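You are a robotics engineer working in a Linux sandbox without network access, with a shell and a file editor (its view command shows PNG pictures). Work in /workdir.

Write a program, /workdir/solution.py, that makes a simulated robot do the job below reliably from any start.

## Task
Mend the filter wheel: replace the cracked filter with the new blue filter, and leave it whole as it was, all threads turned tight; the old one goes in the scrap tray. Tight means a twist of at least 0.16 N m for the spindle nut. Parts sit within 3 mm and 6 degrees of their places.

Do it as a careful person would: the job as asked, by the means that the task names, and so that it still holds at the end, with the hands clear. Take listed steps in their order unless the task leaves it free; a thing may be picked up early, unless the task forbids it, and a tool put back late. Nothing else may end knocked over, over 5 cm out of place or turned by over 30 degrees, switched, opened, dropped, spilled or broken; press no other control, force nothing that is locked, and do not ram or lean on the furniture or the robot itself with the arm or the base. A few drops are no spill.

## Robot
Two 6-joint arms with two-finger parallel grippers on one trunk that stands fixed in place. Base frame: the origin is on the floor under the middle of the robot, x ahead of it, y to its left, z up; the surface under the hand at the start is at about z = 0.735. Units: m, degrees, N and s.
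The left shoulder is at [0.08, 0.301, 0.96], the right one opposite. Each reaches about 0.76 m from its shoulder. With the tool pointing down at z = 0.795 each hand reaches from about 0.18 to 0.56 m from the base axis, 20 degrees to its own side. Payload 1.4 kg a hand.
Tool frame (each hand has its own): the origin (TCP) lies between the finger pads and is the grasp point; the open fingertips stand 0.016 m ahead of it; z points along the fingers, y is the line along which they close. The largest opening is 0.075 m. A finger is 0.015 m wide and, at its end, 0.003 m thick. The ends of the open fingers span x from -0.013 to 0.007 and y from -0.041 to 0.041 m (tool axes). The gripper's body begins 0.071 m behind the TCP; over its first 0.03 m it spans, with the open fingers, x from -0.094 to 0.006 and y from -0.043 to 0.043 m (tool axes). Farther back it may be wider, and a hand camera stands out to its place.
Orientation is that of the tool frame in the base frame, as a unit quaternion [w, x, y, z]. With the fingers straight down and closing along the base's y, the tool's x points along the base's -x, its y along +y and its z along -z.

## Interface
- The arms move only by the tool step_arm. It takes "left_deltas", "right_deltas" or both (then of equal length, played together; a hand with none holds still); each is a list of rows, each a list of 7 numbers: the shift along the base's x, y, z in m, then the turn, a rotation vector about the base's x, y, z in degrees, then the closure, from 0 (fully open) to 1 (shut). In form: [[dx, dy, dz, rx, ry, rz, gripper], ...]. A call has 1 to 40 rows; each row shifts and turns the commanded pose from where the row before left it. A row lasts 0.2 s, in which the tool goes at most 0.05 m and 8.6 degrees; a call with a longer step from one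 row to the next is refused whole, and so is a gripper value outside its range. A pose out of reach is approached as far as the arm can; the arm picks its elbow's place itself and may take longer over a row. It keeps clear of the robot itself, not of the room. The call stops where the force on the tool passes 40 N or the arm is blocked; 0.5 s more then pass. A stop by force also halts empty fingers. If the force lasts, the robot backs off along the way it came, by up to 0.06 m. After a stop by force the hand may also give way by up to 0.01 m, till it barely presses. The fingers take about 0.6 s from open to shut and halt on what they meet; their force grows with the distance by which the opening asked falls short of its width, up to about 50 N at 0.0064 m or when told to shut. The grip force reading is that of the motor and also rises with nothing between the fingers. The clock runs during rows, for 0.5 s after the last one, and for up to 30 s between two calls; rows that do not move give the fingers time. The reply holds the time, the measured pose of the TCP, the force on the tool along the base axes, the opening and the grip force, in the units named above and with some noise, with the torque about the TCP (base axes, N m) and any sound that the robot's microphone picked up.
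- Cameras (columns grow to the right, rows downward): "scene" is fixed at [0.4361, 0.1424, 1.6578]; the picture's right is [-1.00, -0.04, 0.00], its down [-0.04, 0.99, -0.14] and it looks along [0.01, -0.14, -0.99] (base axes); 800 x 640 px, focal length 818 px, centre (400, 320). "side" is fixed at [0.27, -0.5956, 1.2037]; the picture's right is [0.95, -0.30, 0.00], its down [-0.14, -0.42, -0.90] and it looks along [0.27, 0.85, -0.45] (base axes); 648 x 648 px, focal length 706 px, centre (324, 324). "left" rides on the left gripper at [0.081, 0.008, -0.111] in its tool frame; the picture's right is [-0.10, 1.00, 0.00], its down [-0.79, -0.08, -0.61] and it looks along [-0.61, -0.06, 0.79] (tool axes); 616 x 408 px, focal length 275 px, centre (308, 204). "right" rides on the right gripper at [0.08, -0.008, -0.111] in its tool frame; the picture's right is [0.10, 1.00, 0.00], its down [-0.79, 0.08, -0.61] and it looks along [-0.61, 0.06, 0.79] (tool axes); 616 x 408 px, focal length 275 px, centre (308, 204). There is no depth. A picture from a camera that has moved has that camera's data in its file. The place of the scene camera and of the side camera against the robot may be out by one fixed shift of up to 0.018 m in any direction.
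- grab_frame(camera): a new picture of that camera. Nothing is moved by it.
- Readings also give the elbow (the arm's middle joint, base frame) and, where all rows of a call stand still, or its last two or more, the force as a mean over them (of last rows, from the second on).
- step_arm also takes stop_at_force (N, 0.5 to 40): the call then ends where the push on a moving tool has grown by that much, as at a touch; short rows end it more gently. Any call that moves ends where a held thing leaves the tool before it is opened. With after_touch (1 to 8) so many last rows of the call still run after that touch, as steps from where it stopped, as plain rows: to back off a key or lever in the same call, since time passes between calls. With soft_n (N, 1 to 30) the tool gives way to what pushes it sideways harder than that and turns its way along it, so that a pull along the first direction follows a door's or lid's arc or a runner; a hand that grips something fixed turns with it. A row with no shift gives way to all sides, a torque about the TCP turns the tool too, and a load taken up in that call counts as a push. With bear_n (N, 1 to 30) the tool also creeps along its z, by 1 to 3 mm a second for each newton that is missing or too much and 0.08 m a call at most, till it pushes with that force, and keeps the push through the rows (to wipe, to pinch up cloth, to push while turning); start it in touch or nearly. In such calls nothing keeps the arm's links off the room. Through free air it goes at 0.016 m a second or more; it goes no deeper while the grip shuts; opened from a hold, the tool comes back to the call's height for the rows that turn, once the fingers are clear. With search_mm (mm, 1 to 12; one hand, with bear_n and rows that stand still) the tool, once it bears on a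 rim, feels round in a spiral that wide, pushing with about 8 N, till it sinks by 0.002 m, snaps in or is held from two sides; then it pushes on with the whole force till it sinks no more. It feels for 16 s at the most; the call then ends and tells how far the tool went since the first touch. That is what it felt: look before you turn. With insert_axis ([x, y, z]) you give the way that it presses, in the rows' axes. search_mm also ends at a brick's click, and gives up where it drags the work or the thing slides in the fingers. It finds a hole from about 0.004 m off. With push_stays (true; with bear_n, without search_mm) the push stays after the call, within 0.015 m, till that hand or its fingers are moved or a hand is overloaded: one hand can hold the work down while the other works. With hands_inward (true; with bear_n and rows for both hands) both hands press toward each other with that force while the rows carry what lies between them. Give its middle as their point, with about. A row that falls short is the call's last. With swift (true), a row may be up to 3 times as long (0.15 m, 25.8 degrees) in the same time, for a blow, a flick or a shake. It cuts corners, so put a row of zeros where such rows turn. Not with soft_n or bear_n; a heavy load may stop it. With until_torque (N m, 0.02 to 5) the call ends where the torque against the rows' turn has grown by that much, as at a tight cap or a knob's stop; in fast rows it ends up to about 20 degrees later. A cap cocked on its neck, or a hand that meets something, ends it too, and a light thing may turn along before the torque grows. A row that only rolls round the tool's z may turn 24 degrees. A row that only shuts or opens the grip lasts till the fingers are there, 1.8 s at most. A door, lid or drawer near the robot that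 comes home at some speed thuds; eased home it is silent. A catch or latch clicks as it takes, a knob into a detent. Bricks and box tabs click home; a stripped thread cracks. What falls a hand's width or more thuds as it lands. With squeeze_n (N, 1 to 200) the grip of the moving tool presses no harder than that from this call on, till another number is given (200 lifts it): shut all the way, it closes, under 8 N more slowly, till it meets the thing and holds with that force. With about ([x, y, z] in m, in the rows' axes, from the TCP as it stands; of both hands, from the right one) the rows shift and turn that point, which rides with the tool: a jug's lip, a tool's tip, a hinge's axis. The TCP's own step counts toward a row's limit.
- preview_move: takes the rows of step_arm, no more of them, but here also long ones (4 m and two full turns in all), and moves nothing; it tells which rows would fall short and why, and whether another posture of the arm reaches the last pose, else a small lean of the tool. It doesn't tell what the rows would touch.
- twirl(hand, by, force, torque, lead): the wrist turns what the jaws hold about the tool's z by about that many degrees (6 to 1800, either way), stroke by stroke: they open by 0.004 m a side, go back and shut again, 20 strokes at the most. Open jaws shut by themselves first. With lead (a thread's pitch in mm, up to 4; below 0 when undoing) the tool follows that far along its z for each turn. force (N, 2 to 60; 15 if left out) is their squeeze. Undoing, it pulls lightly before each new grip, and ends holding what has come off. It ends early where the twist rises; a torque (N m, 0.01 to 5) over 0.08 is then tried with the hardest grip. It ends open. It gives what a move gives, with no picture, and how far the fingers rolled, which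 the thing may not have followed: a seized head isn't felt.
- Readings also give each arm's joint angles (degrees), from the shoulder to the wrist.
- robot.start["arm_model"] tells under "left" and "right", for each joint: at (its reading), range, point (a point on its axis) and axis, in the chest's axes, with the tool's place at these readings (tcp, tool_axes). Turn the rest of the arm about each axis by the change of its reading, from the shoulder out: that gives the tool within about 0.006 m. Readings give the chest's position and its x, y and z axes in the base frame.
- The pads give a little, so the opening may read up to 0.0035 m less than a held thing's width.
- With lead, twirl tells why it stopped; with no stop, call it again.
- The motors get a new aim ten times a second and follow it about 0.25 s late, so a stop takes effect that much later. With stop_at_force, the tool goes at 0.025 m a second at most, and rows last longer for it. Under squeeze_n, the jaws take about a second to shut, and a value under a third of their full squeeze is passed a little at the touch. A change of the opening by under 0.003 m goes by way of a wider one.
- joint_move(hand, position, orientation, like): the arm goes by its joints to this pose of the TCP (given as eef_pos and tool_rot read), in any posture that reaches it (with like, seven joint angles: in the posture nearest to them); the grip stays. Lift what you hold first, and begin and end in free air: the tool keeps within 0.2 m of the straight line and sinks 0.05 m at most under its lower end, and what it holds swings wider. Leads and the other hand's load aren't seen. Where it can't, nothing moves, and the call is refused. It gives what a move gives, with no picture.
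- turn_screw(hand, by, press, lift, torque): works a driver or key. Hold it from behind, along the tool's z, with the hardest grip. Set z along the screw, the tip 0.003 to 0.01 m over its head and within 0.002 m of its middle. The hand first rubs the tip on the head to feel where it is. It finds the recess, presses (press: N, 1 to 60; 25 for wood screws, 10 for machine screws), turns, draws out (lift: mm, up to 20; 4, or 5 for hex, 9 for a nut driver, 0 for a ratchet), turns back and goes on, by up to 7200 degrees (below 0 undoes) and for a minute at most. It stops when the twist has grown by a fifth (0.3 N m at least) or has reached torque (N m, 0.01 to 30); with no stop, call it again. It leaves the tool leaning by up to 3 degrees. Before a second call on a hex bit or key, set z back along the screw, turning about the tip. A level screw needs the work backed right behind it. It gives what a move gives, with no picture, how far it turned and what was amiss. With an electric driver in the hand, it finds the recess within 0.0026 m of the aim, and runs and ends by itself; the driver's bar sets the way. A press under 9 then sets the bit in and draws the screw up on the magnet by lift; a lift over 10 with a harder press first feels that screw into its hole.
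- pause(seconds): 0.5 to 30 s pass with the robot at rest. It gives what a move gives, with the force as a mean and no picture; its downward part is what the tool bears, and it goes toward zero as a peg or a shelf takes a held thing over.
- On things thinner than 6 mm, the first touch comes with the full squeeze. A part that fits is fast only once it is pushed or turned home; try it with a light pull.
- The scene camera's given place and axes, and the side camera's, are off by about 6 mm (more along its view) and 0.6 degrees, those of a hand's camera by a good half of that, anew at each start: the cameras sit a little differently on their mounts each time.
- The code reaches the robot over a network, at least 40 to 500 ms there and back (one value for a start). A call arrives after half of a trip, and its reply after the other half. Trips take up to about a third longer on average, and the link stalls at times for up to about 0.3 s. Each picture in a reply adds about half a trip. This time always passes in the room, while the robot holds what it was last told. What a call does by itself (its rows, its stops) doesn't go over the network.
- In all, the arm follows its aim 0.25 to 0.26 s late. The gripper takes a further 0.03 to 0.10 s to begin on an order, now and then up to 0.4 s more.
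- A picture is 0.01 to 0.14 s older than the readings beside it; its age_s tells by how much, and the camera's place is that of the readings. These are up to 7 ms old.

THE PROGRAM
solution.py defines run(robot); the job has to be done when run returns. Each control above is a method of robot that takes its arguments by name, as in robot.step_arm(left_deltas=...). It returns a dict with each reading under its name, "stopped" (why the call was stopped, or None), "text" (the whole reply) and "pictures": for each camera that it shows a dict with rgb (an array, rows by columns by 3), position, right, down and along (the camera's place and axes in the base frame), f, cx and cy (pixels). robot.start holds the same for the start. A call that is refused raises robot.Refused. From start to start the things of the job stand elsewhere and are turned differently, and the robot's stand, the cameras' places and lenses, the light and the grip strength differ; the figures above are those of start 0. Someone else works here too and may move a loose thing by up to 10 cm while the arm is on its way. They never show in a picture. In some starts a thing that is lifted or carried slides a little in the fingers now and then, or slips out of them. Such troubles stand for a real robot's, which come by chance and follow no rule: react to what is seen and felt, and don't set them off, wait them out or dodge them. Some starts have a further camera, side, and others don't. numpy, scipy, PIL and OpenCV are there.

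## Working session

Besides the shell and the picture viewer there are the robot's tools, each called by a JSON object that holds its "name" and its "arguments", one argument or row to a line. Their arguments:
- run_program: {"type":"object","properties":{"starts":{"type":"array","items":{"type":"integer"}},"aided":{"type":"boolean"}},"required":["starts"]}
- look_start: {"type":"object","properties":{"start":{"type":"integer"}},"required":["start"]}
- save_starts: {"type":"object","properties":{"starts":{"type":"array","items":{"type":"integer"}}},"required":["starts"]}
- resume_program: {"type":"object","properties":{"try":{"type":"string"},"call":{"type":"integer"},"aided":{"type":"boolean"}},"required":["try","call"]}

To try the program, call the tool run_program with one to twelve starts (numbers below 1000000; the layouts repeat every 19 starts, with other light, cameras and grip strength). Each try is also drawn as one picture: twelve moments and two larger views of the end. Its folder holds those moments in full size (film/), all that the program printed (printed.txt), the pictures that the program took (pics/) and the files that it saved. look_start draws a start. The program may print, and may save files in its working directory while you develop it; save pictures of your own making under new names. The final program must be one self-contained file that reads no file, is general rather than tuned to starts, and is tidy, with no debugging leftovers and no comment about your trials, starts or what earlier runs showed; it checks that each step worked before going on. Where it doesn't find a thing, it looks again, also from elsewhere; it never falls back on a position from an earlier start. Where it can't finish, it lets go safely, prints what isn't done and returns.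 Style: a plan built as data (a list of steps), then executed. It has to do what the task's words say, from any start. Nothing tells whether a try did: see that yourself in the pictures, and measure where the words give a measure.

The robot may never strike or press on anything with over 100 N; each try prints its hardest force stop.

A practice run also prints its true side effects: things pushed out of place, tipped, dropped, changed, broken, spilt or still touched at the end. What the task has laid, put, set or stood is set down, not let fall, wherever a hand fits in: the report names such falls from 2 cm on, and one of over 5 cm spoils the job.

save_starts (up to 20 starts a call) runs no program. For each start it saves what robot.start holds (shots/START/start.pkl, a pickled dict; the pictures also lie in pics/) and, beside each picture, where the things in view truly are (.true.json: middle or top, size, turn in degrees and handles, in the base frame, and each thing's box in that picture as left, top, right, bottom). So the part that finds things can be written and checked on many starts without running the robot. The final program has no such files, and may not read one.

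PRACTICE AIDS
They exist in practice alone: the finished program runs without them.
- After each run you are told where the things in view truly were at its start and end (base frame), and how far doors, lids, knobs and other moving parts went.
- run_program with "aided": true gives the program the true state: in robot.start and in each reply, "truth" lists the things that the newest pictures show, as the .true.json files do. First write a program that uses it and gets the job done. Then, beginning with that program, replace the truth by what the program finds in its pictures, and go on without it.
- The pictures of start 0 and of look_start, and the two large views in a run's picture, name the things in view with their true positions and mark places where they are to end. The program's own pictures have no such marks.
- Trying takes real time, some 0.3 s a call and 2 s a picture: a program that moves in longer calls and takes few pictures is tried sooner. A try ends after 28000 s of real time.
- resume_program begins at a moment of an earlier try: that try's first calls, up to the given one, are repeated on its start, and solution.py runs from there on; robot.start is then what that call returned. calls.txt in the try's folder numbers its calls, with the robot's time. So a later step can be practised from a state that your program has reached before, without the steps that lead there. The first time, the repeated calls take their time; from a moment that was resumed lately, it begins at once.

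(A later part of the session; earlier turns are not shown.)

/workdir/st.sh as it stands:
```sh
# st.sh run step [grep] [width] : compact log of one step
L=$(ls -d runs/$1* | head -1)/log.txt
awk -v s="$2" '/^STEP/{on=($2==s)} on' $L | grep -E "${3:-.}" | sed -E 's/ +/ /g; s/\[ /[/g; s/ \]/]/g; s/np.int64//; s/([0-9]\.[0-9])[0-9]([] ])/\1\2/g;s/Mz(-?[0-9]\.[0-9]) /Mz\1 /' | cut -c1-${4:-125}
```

```bash
cd /workdir && sh st.sh 025_start4 1 . 150 | tail -14;  sh st.sh 025_start4 2 . 260 | head -14; for r in 1 2 3 9 10 13; do sh st.sh 025_start$r 12 "wring|STOP" 200 | sed -E 's/.*(wring|tighten).* y(-?[0-9]+) .*Mz([-0-9.]+).*/\1:\2:\3/' | paste -sd' '; done
```

```text
 fit locate_seated share0.8 n82 d[-0.1 0.1 0.0] turn[1.0 0.2 -0.]
 202 t322 l strokes n1 cmd[-0.1 2.6 -0.9] got[0.0 1.2 -0.7] at[-0.1 -0.5 116.7] y-70 l10 F[1.4 -1.1 0.6] Mz-0.0 w39.3
 203 look#50 left strokes
 near share0.9 n91 d[-0.1 0.3 -0.2] turn[-0.3 -0.1 -0.1]
 fit locate_seated share0.8 n82 d[0.0 0.3 0.1] turn[1.1 0.1 -0.]
 204 t324 l strokes n1 cmd[-0.3 1.8 -0.2] got[-0.5 3.0 -0.7] at[-0.4 1.9 116.2] y-70 l10 F[-8.1 2.1 -0.3] Mz0.0 w39.3
 205 t325 l jaws n1 cmd[0. 0. 0.] got[-0.1 -0.5 0.3] at[-0.5 1.4 116.5] y-70 l10 F[4.5 -0.6 1.6] Mz-0.0 w24.8
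 206 t329 l unscrew n16 cmd[-0.1 -2.8 0.4] got[0.1 -3.7 -0.2] at[-0.4 -2.2 116.2] y50 l10 F[-9.9 1.5 -0.6] Mz0.0 w24.8
 207 t330 l feel n1 cmd[-0.0 0. 2.] got[-0.2 0.3 1.8] at[-0.7 -1.8 118.1] y50 l10 F[-1.5 -0.8 -0.9] Mz0.0 w24.8
 208 t331 l feel n1 cmd[-0.0 0. 2.] got[-0.3 -0.0 0.6] at[-1.0 -1.9 118.7] y50 l10 F[1.9 -1.4 -1.2] Mz-0.0 w24.8
 209 t332 l feel n1 cmd[-0.0 0. 2.] got[0.3 0.6 2.7] at[-0.7 -1.3 121.5] y50 l10 F[-1.7 -0.3 -0.7] Mz-0.0 w24.8
 210 t333 l feel n1 cmd[-0.0 0. 2.] got[-0.0 -0.7 2.0] at[-0.8 -2.0 123.5] y50 l10 F[-2.2 -1.2 -1.] Mz0.0 w24.8
 211 t334 l feel n1 cmd[-0.0 0. 2.] got[0.1 0.6 1.6] at[-0.7 -1.4 125.1] y50 l10 F[-1.5 -0.1 -1.5] Mz-0.0 w24.8
 212 t336 l unscrew n5 cmd[-0.0 0.0 20.] got[0.8 0.8 20.5] at[0.1 -0.5 145.6] y50 l10 F[-7.2 -0.2 -2.7] Mz-0.0 w24.8
STEP 2 set aside spindle nut call 212 real 580s
 213 t338 l travel n10 cmd[-166.0 141.8 -82.0] got[-98.6 80.8 -45.4] at[-98.5 80.3 100.2] y50 l10 F[-4.7 0.9 0.7] Mz-0.0 w0.0 STOP stopped in row 8 (left hand): the held thing left the tool; the commanded pose is now the measured one | stopped in row 8 (left h
PRINT set aside spindle nut: the spindle nut slipped out of the fingers
 214 t340 l jaws n1 cmd[0. 0. 0.] got[0.4 0.2 -0.0] at[-98.1 80.6 100.2] y51 l10 F[0.2 0.3 0.8] Mz-0.0 w33.9
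 215 t343 l recover n12 cmd[-0.0 -0. 59.8] got[-0.6 -0.2 59.1] at[-98.7 80.3 159.3] y50 l10 F[-4.2 1.1 -0.6] Mz-0.0 w33.9
 216 t345 l travel n9 cmd[-157.2 122.9 84.5] got[-155.9 122.1 87.0] at[-254.7 202.4 246.3] y0 l0 F[1.7 -0.1 -0.5] Mz0.0 w33.9
 217 look#51 scene pictures
 near share0.9 n220 d[-0.0 -0.0 0.1] turn[-0.0 -0.0 0.0]
 fit locate_seated share0.2 n21 d[0.3 0.4 4.4] turn[-0.1 0.1 0.]
 fit locate_seated share0.1 n18 d[0.4 0.6 6.7] turn[-0.3 0.2 0.]
 fit locate_seated share0.1 n18 d[0.2 0.1 2.4] turn[0.0 0.0 -0.]
 fit locate_seated share0.1 n17 d[0.2 0.1 1.3] turn[-0.0 0.1 -0.]
 spindle nut NOT FOUND [0.11, 0.16, 0.28, 0.33, 0.26, 0.2]
 218 look#52 side pictures
wring:21:0.1 wring:18:0.2 wring:16:0.2 wring:14:0.3 wring:12:0.3 wring:9:0.3
tighten:-68:-0.1 wring:43:0.1 wring:41:0.2 wring:38:0.2 wring:36:0.2 wring:33:0.3 wring:31:0.2 wring:29:0.2 wring:27:0.2 wring:23:0.2 wring:21:0.2 wring:18:0.2 wring:15:0.1 wring:13:0.1 wring:11:0.2 wring:9:0.3
tighten:-67:-0.1 wring:48:0.2 wring:46:0.2 wring:43:0.2 wring:41:0.2 wring:38:0.3
tighten:39:-0.0 wring:45:0.2
wring:45:0.1 wring:43:0.2 wring:41:0.2 wring:38:0.2 wring:36:0.2 wring:34:0.3 wring:31:0.3
tighten:-44:-0.1 wring:56:0.1 wring:54:0.1 wring:51:0.1 wring:49:0.2
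```

```bash
cd /workdir && ls && wc -l src/* && cat build.sh && cat st.sh && ls runs | tail -20
```

```text
__pycache__
ba.py
build.sh
ed.py
f1.py
f2.py
f3.py
f4.py
f5.py
f6.py
f7.py
fing.pkl
fing.py
fit1.py
fit2.py
gcol.py
handfit.py
kin.py
lg.sh
lib.py
mg.py
mont.py
old
ortho.py
p1.py
p2.py
pics
runs
shots
show.py
solution.py
src
st.sh
start0
t.py
t2.py
t3.py
t4.py
tab.py
trk.py
v
x_break.py
x_drag.py
z.py
   99 src/a_geom.py
  329 src/b_vision.py
   87 src/c_kin.py
   60 src/d_shapes.py
  115 src/dev.py
  152 src/e_things.py
   13 src/exp.py
  143 src/f_arm.py
  165 src/g_scene.py
  535 src/h_job.py
 1698 total
# sh build.sh final | sh build.sh [RESUME python expr] [UNTIL] [extra file]
cat src/[a-z]_*.py > solution.py
if [ "$1" != final ]; then cat src/dev.py >> solution.py; echo "RESUME=${1:-None};UNTIL=${2:-None}" >> solution.py; [ -n "$3" ] && cat $3 >> solution.py; fi
python3 -m py_compile solution.py
# st.sh run step [grep] [width] : compact log of one step
L=$(ls -d runs/$1* | head -1)/log.txt
awk -v s="$2" '/^STEP/{on=($2==s)} on' $L | grep -E "${3:-.}" | sed -E 's/ +/ /g; s/\[ /[/g; s/ \]/]/g; s/np.int64//; s/([0-9]\.[0-9])[0-9]([] ])/\1\2/g;s/Mz(-?[0-9]\.[0-9]) /Mz\1 /' | cut -c1-${4:-125}
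020_start0
021_start0
021_start3
021_start6
021_start7
022_start5
023_start5
024_start5
025_start1
025_start10
025_start11
025_start12
025_start13
025_start14
025_start2
025_start3
025_start4
025_start6
025_start8
025_start9
```

```bash
cd /workdir && cat src/h_job.py | sed -n 1,420p
```

```text
# ---------------------------------------------------------------- handling

LEANS = (10, 13, 16, 19, 22, 25, 29, 33, 37, 41, 45, 48, 51)
STEEPEST_AT_SEAT = 25
YAWS = np.arange(-80, 81, 10)
HOVER = 0.055
LAY_BY, HANDOVER = (0.36, 0.36), (0.38, -0.02)
LOOKOUTS = [("left", (0.38, 0.08, 1.0), -35, 27), ("left", (0.33, 0.26, 1.0), -10, 24),
            ("left", (0.27, 0.32, 0.98), 10, 0), ("left", (0.29, 0.08, 0.98), -45, 0),
            ("left", (0.46, 0.2, 1.0), -15, 30), ("left", (0.36, 0.44, 1.0), 15, 22),
            ("right", (0.4, -0.2, 0.98), 15, 27), ("right", (0.3, -0.2, 0.98), 15, 5)]
NUDGES = MM * np.array([(0, 0), (0, 0), (1.3, 0), (-1.3, 0)])
SEATED = 2.9 * MM


def height_over(part, berth):
    return part.place[2, 3] - berth.place[2, 3]


def reluctance(part):
    """The cost of turning a part on its way; one that is not round had best keep its heading."""
    return 3 if part.period else 0.5


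class Handler:
    """Finding, picking and placing with either arm."""

    def __init__(self, robot):
        self.scene = Scene()
        self.arms = {side: Arm(robot, side) for side in ("left", "right")}
        self.cameras = [FixedCamera(robot, name) for name in ("scene", "side")
                        if name in robot.start["pictures"]]
        self.tried = []

    # ---- getting about

    def travel(self, arm, goal):
        """Up, across and down to a pose, no higher than it takes to pass over everything."""
        start, points = arm.place, hand_points(arm.opening)
        if arm.load:
            points = np.vstack([points, carry(arm.load.at.local, rim(arm.load.radius, 0, spacing=4)[0])])
        obstacles = self.scene.obstacles(arm.load) if not self.scene.module.lost else ()
        count = 2 + int(max(apart(start, goal) / 0.015, angle_between(start, goal) / 10))
        low = min(start[2, 3], goal[2, 3])
        for height in np.arange(low, low + 0.2, 0.01):
            ends = [raised(end, max(0, height - end[2, 3])) for end in (start, goal)]
            if all(gaps(carry(tool, points), drums).min(initial=1) > 0.012
                   for tool in between(*ends, count) for drums in obstacles):
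                break
        if ends[0][2, 3] > start[2, 3] + 0.002:
            arm.move(ends[0], 0.02)
        arm.move(ends[1])
        if ends[1][2, 3] > goal[2, 3] + 0.002:
            arm.move(goal, 0.015)

    def go_home(self, *arms):
        for arm in arms or self.arms.values():
            if norm(arm.place[:3, 3] - arm.home[:3, 3]) > 0.04:
                self.travel(arm, arm.home)

    def engage(self, side, study=True):
        """The arm of this side, ready for work, with the other one out of its way."""
        arm = self.arms[side]
        self.go_home(*(other for other in self.arms.values() if other is not arm))
        for yaw in (0, 25, -25):
            if arm.mount is None:
                arm.move(arm.home @ spun(yaw))
                arm.find_camera()
        if arm.mount is None:
            raise Mishap(f"the {side} camera does not show the fingers clearly")
        if study and not arm.aligned and not self.scene.module.lost:
            self.study_module(arm)
        return arm

    def study_module(self, arm, asides=(0, 35, -35, 15, -15)):
        """Look at the module from several sides, which calibrates the arm."""
        module, views = self.scene.module, []
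        for aside in asides:
            yaw = heading(module.place[:3, 3] - ARM_FOOT[arm.side]) + aside
            for lean in range(12, 46, 4):
                back = 0.24 * np.tan(np.radians(lean + 21))
                lens = module.place[:3, 3] + turn(UP * yaw) @ (-back, 0, 0.27)
                tool = pose(tool_turn(yaw, lean), lens) @ shift(*-arm.mount[:3, 3])
                if arm.slack(tool) > 10 and carry(tool, WRIST)[0] > 0.19 and len(views) < 3:
                    self.travel(arm, tool)
                    view = self.scene.observe(arm)
                    if view.sure:
                        self.scene.map_table(view)
                        views.append(view)
                    break
        if len(views) < 2:
            raise Mishap(f"the {arm.side} camera does not find the module")
        return views

    def pictures(self):
        """Pictures of the table, from one place after another."""
        self.go_home()
        for camera in self.cameras:
            yield self.scene.observe(camera)
        for side, at, yaw, lean in LOOKOUTS:
            arm = self.engage(side)
            arm.jaws(FULL_OPENING)
            self.travel(arm, pose(tool_turn(yaw, lean), at))
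            yield self.scene.observe(arm)

    def find(self, *things):
        """Look around until none of these things is lost."""
        pictures = self.pictures()
        while missing := [thing for thing in things if thing.lost]:
            view = next(pictures, None)
            if view is None:
                raise Mishap(f"the {missing[0].name} is nowhere to be seen")
            if not self.scene.module.lost:
                self.scene.map_table(view)
                for thing in missing:
                    if thing.lost:
                        self.scene.locate(view, thing)

    def check(self, arm, thing):
        """Look at a thing from where the hand is, and bring its place up to date."""
        for _ in range(2):
            if self.scene.locate(self.scene.observe(arm), thing):
                return
        thing.lost = True
        raise Mishap(f"the {thing.name} is not where it was")

    # ---- choosing

    def spots(self, part, wish):
        """Free places on the table that the left hand reaches with ease, the handiest first."""
        reach = norm(BENCH[:, :2] - ARM_FOOT["left"][:2], axis=1)
        spare = self.scene.room(part) - part.radius * MM
        cost = norm(BENCH[:, :2] - wish, axis=1) + 5 * np.maximum(0.05 - spare, 0)
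        cost[(spare < 0.025) | (reach < 0.24) | (reach > 0.47) | (BENCH[:, 0] < 0.3)] = np.inf
        while np.isfinite(cost.min()):
            spot = BENCH[cost.argmin()]
            yield Berth(None, pose(part.place[:3, :3] if tilt_of(part.place) < 1 else None, spot))
            cost[norm(BENCH - spot, axis=1) < 0.04] = np.inf

    def choose(self, part, source, berth):
        """The best (side, yaw, lean) for taking a part from a place to a berth, or None."""
        obstacles, best, least = self.scene.obstacles(part), None, CLASH
        ends = [(end.place, end.base is self.scene.module) for end in (source, berth)]
        seated = any(on_module for _, on_module in ends)
        turning = reluctance(part) * (YAWS[:, None] != YAWS)
        for side, arm in self.arms.items():
            for lean in LEANS:
                basic = lean / 8 + (1.5 if side == "right" else 0)
                if basic > least or seated and (lean > STEEPEST_AT_SEAT or side == "right"):
                    break
                take, give = ([awkwardness(arm, grasp(part, place, yaw, lean), part, obstacles,
                                           HOVER + on_module * part.lead_in * MM) for yaw in YAWS]
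                              for place, on_module in ends)
                take += np.array([self.tried.count((part, side, yaw, lean)) for yaw in YAWS])
                cost = basic + np.add.outer(take, give) + turning
                if cost.min() < least:
                    least, best = cost.min(), (side, YAWS[cost.min(1).argmin()], lean)
        return best

    def best_turn(self, arm, part, berths):
        """Of these berths the one that suits the hand, turned as little against the part as it can be."""
        obstacles, held, options = self.scene.obstacles(part), inv(part.at.local), []
        for berth in berths:
            step = part.period if part.period and berth.base is self.scene.module else 10
            change = heading(part.place[:3, 0]) - heading(berth.place[:3, 0])
            first = step * np.round(change / step) if part.period else change
            for more in np.arange(0, 360, step):
                option = Berth(berth.base, berth.local @ spun(first + more))
                cost = awkwardness(arm, option.place @ held, part, obstacles, 0.03)
                options.append((cost + reluctance(part) * (more > 0), option))
        cost, best = min(options, key=lambda pair: pair[0], default=(np.inf, None))
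        if cost > (CLASH + 20 if best and best.base is self.scene.module else 9 * CLASH):
            raise Mishap(f"the {part.name} cannot be put there as it is held")
        return best

    # ---- picking

    def close_in(self, arm, part, yaw, lean):
        """Bring the open fingers round a part, steering by the hand's camera."""
        arm.jaws(part.grip.opening * MM)
        self.travel(arm, raised(grasp(part, part.place, yaw, lean), HOVER))
        for height, leeway in ((0.03, 0.025), (0.018, 0.009), (0.007, 0.006), (0, 0.005), (0, 0.005), (0, 0.005)):
            expected = part.place
            self.check(arm, part)
            if apart(part.place, expected) > leeway:
                raise Mishap(f"the {part.name} has moved")
            goal = raised(grasp(part, part.place, yaw, lean), height)
            if norm(goal[:3, 3] - arm.place[:3, 3]) < 1.3 * MM:
                return
            arm.move(goal, 0.008 if height > 0.01 else 0.004)
        if norm(goal[:3, 3] - arm.place[:3, 3]) > 3.5 * MM:
            raise Mishap(f"the fingers do not get round the {part.name}")

    def draw_in(self, part):
        """Slide a part that is too far off for a grip a little way in, with a fingertip on its top."""
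        def touch(rot, height):
            return pose(rot, part.place[:3, 3] + UP * (part.height * MM + height) - rot @ FINGER[2])

        def ease(rot):
            slack = min(arm.slack(touch(rot, height)) for height in (0, HOVER))
            return min(slack / 8, gaps(carry(touch(rot, 0), hand_points(0)), obstacles).min(initial=1) / 0.02, 1)

        arm = self.engage(min(ARM_FOOT, key=lambda side: norm(part.place[:3, 3] - ARM_FOOT[side])))
        yaw, (obstacles, _) = heading(part.place[:3, 3] - ARM_FOOT[arm.side]), self.scene.obstacles(part)
        rolled = max((tool_turn(yaw, lean) @ turn(UP * roll) for lean in range(30, 70) for roll in (100, -100)),
                     key=ease)
        if ease(rolled) < 0.1:
            raise Mishap(f"the {part.name} is out of reach")
        ways = (BENCH - part.place[:3, 3]) * (1, 1, 0)
        cost = norm(BENCH[:, :2] - HANDOVER, axis=1) + 3 * np.maximum(0.07 - self.scene.room(part), 0)
        way = ways[np.where(norm(ways, axis=1) < 0.045, cost, np.inf).argmin()]
        arm.jaws(0, squeeze_n=10)
        self.travel(arm, touch(rolled, HOVER))
        for height in (0.04, 0.025, 0.022):
            self.check(arm, part)
            arm.move(touch(rolled, height), 0.008)
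        if arm.feel(-0.045, limit=3 * MM):
            raise Mishap(f"the fingertip missed the {part.name}")
        arm.move(pose(at=way) @ arm.place, 0.002, bear_n=4, insert_axis=[0.0, 0.0, -1.0])
        part.put_at(levelled(pose(at=way) @ part.place, TABLE))
        arm.move(raised(arm.place, 0.05), 0.008)
        self.check(arm, part)

    def shut_on(self, arm, part, squeeze=None):
        arm.jaws(0, squeeze_n=squeeze or part.grip.squeeze)
        if abs(arm.opening / MM - part.grip.width) > 3:
            arm.jaws(part.grip.opening * MM)
            raise Mishap(f"the fingers did not close on the {part.name}")

    def take_hold(self, arm, part):
        """Note how the part sits in the shut fingers."""
        view = self.scene.observe(arm)
        fit = track(view, part.shape, part.place, JUST_GRIPPED, self.scene.screens(part), yaw=yaw_of(arm.place))
        part.put_at(fit.place if fit.share > 0.4 else part.place, arm)
        arm.load = part

    def pick(self, part, side, yaw, lean):
        arm = self.engage(side)
        guided = part.lead_in * MM if part.base is self.scene.module else 0
        self.tried.append((part, side, yaw, lean))
        self.close_in(arm, part, yaw, lean)
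        self.shut_on(arm, part)
        self.take_hold(arm, part)
        arm.follow([arm.place] + between(arm.place, raised(arm.place, guided + 0.02), 5 + int(guided / 0.004)))
        return arm

    def mind_grip(self, arm, part, view, may_have_slid=True):
        """Bring a held part's place in the fingers up to date; tells whether the picture shows it."""
        def merit(trial):
            moved = norm(trial.place[:3, 3] - part.place[:3, 3]) / SLID[3]
            return trial.share - 0.015 * (moved ** 2 + (angle_between(trial.place, part.place) / SLID[1]) ** 2)

        screens, yaw = self.scene.screens(part), yaw_of(arm.place)
        fit = track(view, part.shape, part.place, STEADY, screens, (3, 2, 2), yaw=yaw)
        if fit.share < 0.75 and may_have_slid:
            starts = [arm.place @ pose(turn((0, pitch, 0))) @ part.at.local for pitch in (0, -6, 6, -12, 12)]
            slid = max((track(view, part.shape, part.place, SLID, screens, (4, 3, 2, 2), place, yaw)
                        for start in starts for place in comb(view, part.shape, start, 8 * MM, others=screens)),
                       key=merit, default=fit)
            fit = slid if merit(slid) > fit.share + 0.12 else fit
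        if fit.share > 0.45:
            part.put_at(fit.place, arm)
        return fit.share > 0.45

    # ---- placing

    def over(self, part, berth, height):
        """The tool pose that has the held part this high over a berth."""
        return raised(berth.place, height) @ inv(part.at.local)

    def let_go(self, arm, part, berth):
        arm.load = None
        arm.jaws(part.grip.opening * MM)
        part.put_at(berth.place, berth.base)
        arm.move(raised(arm.place, 0.035), 0.007)

    def set_down(self, arm, part, berths):
        """Stand the held part on the table or in the tray."""
        berth = self.best_turn(arm, part, berths)
        self.travel(arm, self.over(part, berth, 0.045))
        self.mind_grip(arm, part, self.scene.observe(arm))
        if berth.base is self.scene.tray:
            expected = berth.place
            self.check(arm, berth.base)
            if apart(berth.place, expected) > 0.02:
                raise Mishap("the scrap tray has moved")
        arm.move(self.over(part, berth, 0.028), 0.008)
        for _ in range(5):
            before = height_over(part, berth)
            if arm.feel(-0.02 - before, stride=2.3 * MM):
                raise Mishap(f"the {part.name} met nothing to stand on")
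            if height_over(part, berth) < 2 * MM or height_over(part, berth) > before - 1.5 * MM:
                break
        if height_over(part, berth) > 0.012:
            self.scene.bare &= norm(BENCH - berth.place[:3, 3], axis=1) > 0.03
            raise Mishap(f"something is in the way under the {part.name}")
        self.let_go(arm, part, berth)

    def line_up(self, arm, part, berth, level, nudge):
        """Steer the held part by the hand's camera to a level over its seat."""
        aside, misses = pose(at=turn(UP * yaw_of(arm.place)) @ (*nudge, 0)), 0
        for _ in range(7):
            view = self.scene.observe(arm)
            if not (self.mind_grip(arm, part, view) and view.sure):
                misses += 1
                if misses > 2:
                    raise Mishap(f"the {part.name} or its seat does not show as it should")
            goal = aside @ self.over(part, berth, level)
            above = arm.place[2, 3] - goal[2, 3]
            if apart(goal, arm.place) < 0.6 * MM and above < 2.5 * MM:
                return
            arm.move(raised(goal, above / 3 if above > 6 * MM else 0), 0.005)

    def sink(self, arm, part, berth):
        """Lower the held part as far as it goes; tells whether that is its seat."""
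        for _ in range(5):
            arm.feel(-0.005 - height_over(part, berth), stride=2.3 * MM)
            if height_over(part, berth) < 1.8 * MM or not arm.jiggle(levelled(part.place, TABLE)):
                break
        shows = self.mind_grip(arm, part, self.scene.observe(arm), may_have_slid=False)
        return shows and height_over(part, berth) < SEATED

    def insert(self, arm, part, berths):
        """Lower the held part into or onto its seat in the module."""
        berth, level = self.best_turn(arm, part, berths), (part.lead_in + 3.5) * MM
        self.travel(arm, self.over(part, berth, level + 0.025))
        for nudge in NUDGES:
            self.line_up(arm, part, berth, level, nudge)
            if self.sink(arm, part, berth):
                return self.let_go(arm, part, berth)
            arm.move(raised(arm.place, level + 0.015 - height_over(part, berth)), 0.004)
        raise Mishap(f"the {part.name} does not go onto its seat")

    def transfer(self, part, berths, choice):
        arm = part.base if isinstance(part.base, Arm) else self.pick(part, *choice)
        (self.insert if berths[0].base is self.scene.module else self.set_down)(arm, part, berths)
        self.check(arm, part)

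    def bring(self, part, berths):
        """Take a part to the first of these berths that one grip serves, else by way of a spot
        where it is set down and gripped anew."""
        if not berths:
            raise Mishap(f"there is no room for the {part.name}")
        if isinstance(part.base, Arm):
            return self.transfer(part, berths, None)
        for berth in berths:
            if choice := self.choose(part, part.at, berth):
                return self.transfer(part, [berth], choice)
        for spot in islice(self.spots(part, HANDOVER), 4):
            first = self.choose(part, part.at, spot)
            if first and any(self.choose(part, spot, berth) for berth in berths):
                self.transfer(part, [spot], first)
                return self.bring(part, berths)
        before = part.place
        if part.base is None and min(norm(before[:2, 3] - foot[:2]) for foot in ARM_FOOT.values()) > 0.58:
            self.draw_in(part)
        if apart(part.place, before) < 0.01:
            raise Mishap(f"no grip takes the {part.name} to its place")
        self.bring(part, berths)


# ---------------------------------------------------------------- the job

STROKES = ((120, 16), (90, 25), (60, 51))      # degrees, and the steepest lean for them
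NUT_SQUEEZE = 35
SNUG_TWIST, TIGHT_TWIST = 0.14, 0.3
ATTEMPTS = 6


class Job(Handler):

    def survey(self, *things):
        scene = self.scene
        self.find(scene.module)
        strength = [[] for _ in SLOTS]
        for view in self.study_module(self.engage("left", study=False)) if scene.slot is None else ():
            glasses = np.c_[SLOTS, np.full(len(SLOTS), 55)] * MM
            covered = hidden(glasses, carry(inv(scene.module.place), view.eye), [drum(29, 60, 108)])
            for slot in np.flatnonzero(~covered):
                strength[slot].append(glass_colour(view, carry(scene.module.place, glasses[slot])))
        if scene.slot is None:
            strength = [max((value for value in seen if value is not None), default=1) for seen in strength]
            if min(strength) > 0.25:
                raise Mishap("no filter looks cracked")
            scene.assume_whole(int(np.argmin(strength)))
        self.find(*things)

    def stance(self, arm, nut):
        """The middle yaw, the lean and the length of the strokes that the hand can make."""
        for stroke, steepest in STROKES:
            yaw = np.clip(heading(nut.place[:3, 3] - ARM_FOOT[arm.side]), stroke / 2 - 76, 76 - stroke / 2)
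            for lean in LEANS[:LEANS.index(steepest) + 1]:
                if all(arm.slack(raised(grasp(nut, nut.place, yaw + aside, lean), height)) > 8
                       for aside in (-stroke / 2, 0, stroke / 2) for height in (0, 0.03)):
                    return yaw, lean, stroke
        raise Mishap("the nut is out of reach")

    def strokes(self, arm, nut, way):
        """Grip the nut anew for one stroke after another, and yield the stroke's angle;
        `way` is +1 to undo, -1 to do up."""
        yaw, lean, stroke = self.stance(arm, nut)
        yaw -= way * stroke / 2
        self.close_in(arm, nut, yaw, lean)
        for _ in range(int(1.7 * 360 * THREAD / PITCH / stroke)):
            self.shut_on(arm, nut, NUT_SQUEEZE)
            yield way * stroke
            arm.jaws(nut.grip.opening * MM)
            arm.circle(nut.place, yaw - yaw_of(arm.place))
            for _ in range(3):
                self.check(arm, nut)
                goal = grasp(nut, nut.place, yaw, lean)
                error = norm(goal[:3, 3] - arm.place[:3, 3])
                arm.move(goal, 0.004)
                if error < 2 * MM:
                    break

    def unscrew(self, nut):
        self.find(nut)
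```

```bash
cd /workdir && cat src/h_job.py | sed -n 420,540p; cat src/g_scene.py
```

```text
        self.find(nut)
        if nut.base is not self.scene.module:
            return
        arm = self.engage("left")
        for stroke in self.strokes(arm, nut, 1):
            arm.circle(nut.place, stroke, PITCH)
            if height_over(nut, self.scene.seat_of(nut)) > -2 * MM:
                foot, start = nut.place, arm.place
                if arm.feel(0.010, limit=3 * MM):
                    nut.put_at(raised(foot, arm.place[2, 3] - start[2, 3]), arm)
                    arm.load = nut
                    return arm.move(raised(arm.place, 0.02), 0.005)
        raise Mishap("the nut does not come off")

    def set_aside(self, part):
        self.find(part)
        if part.base is not None:
            self.bring(part, list(islice(self.spots(part, LAY_BY), 3)))

    def scrap(self, part):
        tray = self.scene.tray
        self.find(tray, part)
        if part.base is not tray:
            self.bring(part, [Berth(tray, shift(z=0.004))])
        if part.base is not tray:
            raise Mishap(f"the {part.name} is not in the tray")

    def fit(self, part):
        self.find(part)
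        seat = self.scene.seat_of(part)
        if part.base is not seat.base or height_over(part, seat) > SEATED:
            self.bring(part, [seat])
        if height_over(part, seat) > SEATED:
            raise Mishap(f"the {part.name} stands proud of its seat")

    def wring(self, arm, nut):
        """Turn the gripped nut on in small steps; tells whether the twist got to what is tight."""
        idle = min(arm.twist, 0.05)
        for _ in range(16):
            arm.circle(nut.place, -2.5)
            if arm.twist - idle > TIGHT_TWIST:
                return True
        return False

    def tighten(self, nut):
        self.fit(nut)
        arm, snug = self.engage("left"), False
        for stroke in self.strokes(arm, nut, -1):
            low = height_over(nut, self.scene.seat_of(nut)) < 1.3 * MM - THREAD
            if not (snug and low):
                arm.follow([arm.place, raised(arm.place, -1 * MM)])
                arm.circle(nut.place, stroke, PITCH, 4 if low else 7.5, until_torque=SNUG_TWIST)
                snug = bool(arm.stopped) or arm.twist > SNUG_TWIST
            elif snug := self.wring(arm, nut):
                arm.jaws(nut.grip.opening * MM)
                return arm.move(raised(arm.place, 0.04), 0.008)
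        raise Mishap("the nut does not get tight")

    def withdraw(self):
        self.go_home()

    def recover(self):
        """After a mishap: hands up, and whatever they hold onto the table."""
        for arm in self.arms.values():
            if arm.place[2, 3] < TABLE + 0.15:
                if not arm.load:
                    arm.jaws(max(arm.opening + 0.008, 0.034))
                arm.move(raised(arm.place, min(0.07, TABLE + 0.16 - arm.place[2, 3])), 0.005)
            if arm.load:
                self.bring(arm.load, list(islice(self.spots(arm.load, HANDOVER), 4)))

    def perform(self, action, *names):
        """Carry out one step of the plan, with further attempts; tells whether it worked."""
        self.tried.clear()
        for attempt in range(ATTEMPTS):
            try:
                if attempt:
                    self.recover()
                action(self, *(self.scene.things[name] for name in names))
                return True
            except Mishap as mishap:
                print(f"{describe(action, *names)}: {mishap}")
        return False


PLAN = [
    (Job.survey, "scrap tray", "new filter"),
    (Job.unscrew, "spindle nut"),
    (Job.set_aside, "spindle nut"),
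    (Job.set_aside, "belt pulley"),
    (Job.set_aside, "wheel cover"),
    (Job.set_aside, "baffle ring"),
    (Job.scrap, "cracked filter"),
    (Job.fit, "new filter"),
    (Job.fit, "baffle ring"),
    (Job.fit, "wheel cover"),
    (Job.fit, "belt pulley"),
    (Job.fit, "spindle nut"),
    (Job.tighten, "spindle nut"),
    (Job.withdraw,),
]


def describe(action, *names):
    return f"{action.__name__.replace('_', ' ')} {', '.join(names)}".strip()


def run(robot):
    job = Job(robot)
    for index, step in enumerate(PLAN):
        if not job.perform(*step):
            job.perform(Job.recover)
            job.perform(Job.withdraw)
            print("Not done:", "; ".join(describe(*left) for left in PLAN[index:]))
            return
    print("Done.")


# ---------------------------------------------------------------- what is where

# How far a fit may stray from its guess: three turns (degrees), three shifts (m).
ANY_WAY = (4, 4, 4, 20 * MM, 20 * MM, 20 * MM)
EXPECTED = (0.4, 0.4, 0.4, 3 * MM, 3 * MM, 1.5 * MM)
ON_TABLE = (0.5, 0.5, 5, 10 * MM, 10 * MM, 1 * MM)
ON_AXIS = (0.7, 0.7, 2, 0.4 * MM, 0.4 * MM, 2 * MM)
JUST_GRIPPED = (0.3, 0.4, 2, 1.5 * MM, 1.5 * MM, 1 * MM)
STEADY = (0.2, 0.2, 0.5, 0.4 * MM, 0.4 * MM, 0.3 * MM)
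SLID = (0.3, 3, 2, 3 * MM, 0.7 * MM, 3 * MM)

CLUTTER_HEIGHT = 0.045
CLASH = 100


class Scene:
    """The things and the bare table, kept up to date from pictures. The module is the landmark
    by which every camera is set right."""

    def __init__(self):
        self.things = make_things()
        self.module, self.tray = self.things["module"], self.things["scrap tray"]
        self.bare = np.zeros(len(BENCH), bool)
        self.slot = None

    def seat_of(self, part):
        spot = SLOTS[self.slot] if part.seat < self.things["wheel cover"].seat else (0, 0)
        return Berth(self.module, shift(*np.multiply((*spot, part.seat), MM)))

    def assume_whole(self, slot):
        self.slot, self.module.body = slot, open_module(slot)
        for part in self.things.values():
            if part.grip and part.name != "new filter":
                part.put_at(self.seat_of(part).place, self.module)
        nut = self.things["spindle nut"]
        nut.put_at(raised(nut.place, -THREAD), self.module)

    def others(self, thing):
        return [other for other in self.things.values() if other is not thing and not other.lost]

    def screens(self, thing):
        """What may hide a thing's edges."""
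        return [(other.body, other.place) for other in self.others(thing)]

    def sight_module(self, view, aligned):
        """Fit the module. Where the camera is known well, its fixed parts alone count."""
        module, screens = self.module, self.screens(self.module)
        expected = aligned and not module.lost
        if expected and (fit := find_near(view, module.body, module.place, EXPECTED, screens)):
            return fit
        shut = self.slot is None or self.things["wheel cover"].base is module
        module.shape = SHUT_MODULE if shut else module.body
        fit = search(view, module, ANY_WAY, () if shut else screens)
        if fit and (module.lost or aligned and apart(fit.place, module.place) > 0.015):
            module.put_at(levelled(fit.place, TABLE))
        elif fit and expected:
            return find_near(view, module.body, fit.place, ANY_WAY, screens)
        return fit

    def observe(self, camera):
        """A new picture. If the module shows in it, it sets the camera right (`view.sure`)."""
        view, fit = camera.look(), None
        if self.module.lost or camera.faces(view, self.module.place):
            fit = self.sight_module(view, camera.aligned)
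        if fit:
            camera.align(view, fit, self.module.place)
        view.sure = fit is not None
        return view

    def map_table(self, view):
        self.bare |= view.coverage(view.table, BENCH, 2 * MM) > 0.9

    def locate(self, view, thing):
        """Bring a thing's place up to date; tells whether the picture shows it."""
        if not thing.lost:
            return (self.locate_seated if thing.base is self.module else self.locate_loose)(view, thing)
        return bool(thing.grip and thing.at) and self.locate_seated(view, thing) or self.locate_loose(view, thing)

    def locate_seated(self, view, part):
        guesses, seat = [part.place], self.seat_of(part).place
        if part.lost:
            upright = pose(levelled(part.place, 0)[:3, :3], seat[:3, 3])
            guesses = [raised(upright, height * MM) for height in (0, -4, 4, part.lead_in)]
        fits = [(track(view, part.shape, guess, ON_AXIS, self.screens(part)), guess) for guess in guesses]
        fit, guess = max(fits, key=lambda pair: pair[0].share)
        if fit.share < 0.5 or part.lost and not (view.sure and fit.share > 0.65 and looks_like(view, part, fit.place)):
            return False
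        if view.sure:
            part.put_at(raised(guess, fit.place[2, 3] - guess[2, 3]), self.module)
        return True

    def locate_loose(self, view, thing):
        def unclaimed(fit):
            return all(apart(fit.place, other.place) > 0.8 * other.radius * MM for other in self.others(thing)
                       if other.base is None and self.tray not in (thing, other) or other is self.module)

        fit = search(view, thing, ON_TABLE, self.screens(thing), unclaimed)
        if fit:
            binned = thing.grip and not self.tray.lost and in_tray(self.tray.place, fit.place)
            thing.put_at(levelled(fit.place, fit.place[2, 3]), self.tray if binned else None)
        return fit is not None

    def room(self, ignoring=None):
        """For each cell of the table, the distance to the nearest thing or unseen place."""
        bare = np.pad(self.bare.reshape(GRID.shape[1:]).astype(np.uint8), 1)
        room = CELL * cv2.distanceTransform(bare, cv2.DIST_L2, 5)[1:-1, 1:-1].ravel() + 0.015
        for thing in self.others(ignoring):
            if not isinstance(thing.base, Arm):
                outer = (1.3 if thing.period == 180 else 1) * thing.radius * MM
                room = np.minimum(room, norm(BENCH[:, :2] - thing.place[:2, 3], axis=1) - outer)
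        return room

    def obstacles(self, ignoring=None):
        """Drums (x, y, radius, top) of the known things, and of whatever else is on the table."""
        known, unknown = [], ~self.bare
        for thing in self.things.values():
            if thing.lost or isinstance(thing.base, Arm):
                continue
            unknown &= norm(BENCH[:, :2] - thing.place[:2, 3], axis=1) > 1.3 * thing.radius * MM + 0.025
            if thing is not ignoring:
                solids = thing.body.solids
                tops = carry(thing.place, solids[:, [0, 1, 4]])
                known.append(np.c_[tops[:, :2], solids[:, 2], tops[:, 2]])
        rest = BENCH[unknown]
        return np.vstack(known), np.c_[rest[:, :2], np.full(len(rest), 0.003), rest[:, 2] + CLUTTER_HEIGHT]


def in_tray(tray, place):
    return (abs((inv(tray) @ place)[:2, 3]) < (0.05, 0.037)).all()


def gaps(points, drums, within=0.03):
    """How near the points come to each of the drums that are close at all."""
    points = points[points[:, 2] < drums[:, 3].max(initial=0) + within]
    if not len(points):
        return np.zeros(0)
    margin = drums[:, 2:3] + within
    drums = drums[((drums[:, :2] > points[:, :2].min(0) - margin)
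                   & (drums[:, :2] < points[:, :2].max(0) + margin)).all(1)]
    level = norm(points[:, None, :2] - drums[:, :2], axis=2) - drums[:, 2]
    return np.maximum(level, points[:, None, 2] - drums[:, 3]).min(0)


def grasp(part, place, yaw, lean):
    """The tool pose that holds an upright part standing at `place`."""
    rot = tool_turn(yaw, lean)
    ahead = np.clip((lean - 28) / 5, -4, 2.5)
    tips = place[:3, 3] + turn(UP * yaw) @ (ahead * MM, 0, part.grip.tips * MM)
    return pose(rot, tips - rot @ (FINGER[2] * (1, 0, 1)))


def awkwardness(arm, tool, part, obstacles, headroom):
    """What speaks against working at this pose: little reach left, and things close by."""
    slack = min(arm.slack(tool), arm.slack(raised(tool, headroom)) + 3)
    if slack < 0 or abs(yaw_of(tool)) > 90 or carry(tool, [WRIST, LENS])[:, 0].min() < 0.185:
        return np.inf
    points = carry(tool, np.vstack([hand_points(gap * MM) for gap in (part.grip.opening, part.grip.width)]))
    known, unknown = (gaps(points, drums) for drums in obstacles)
    clash = max(5 - slack, -0.5 - known.min(initial=1) / MM, 1 - (points[:, 2].min() - TABLE) / MM)
    crowding = (np.clip(1 - np.sort(known)[:6] / 0.012, 0, 1) ** 2).sum()
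    crowding += 4 * np.clip(1 - unknown.min(initial=1) / 0.012, 0, 1)
    aside = abs(wrap(yaw_of(tool) - heading(tool[:3, 3] - ARM_FOOT[arm.side])))
    return (CLASH + 5 * clash if clash > 0 else 0) + 2 * crowding + max(0, 14 - slack) / 4 + (aside / 70) ** 2
```

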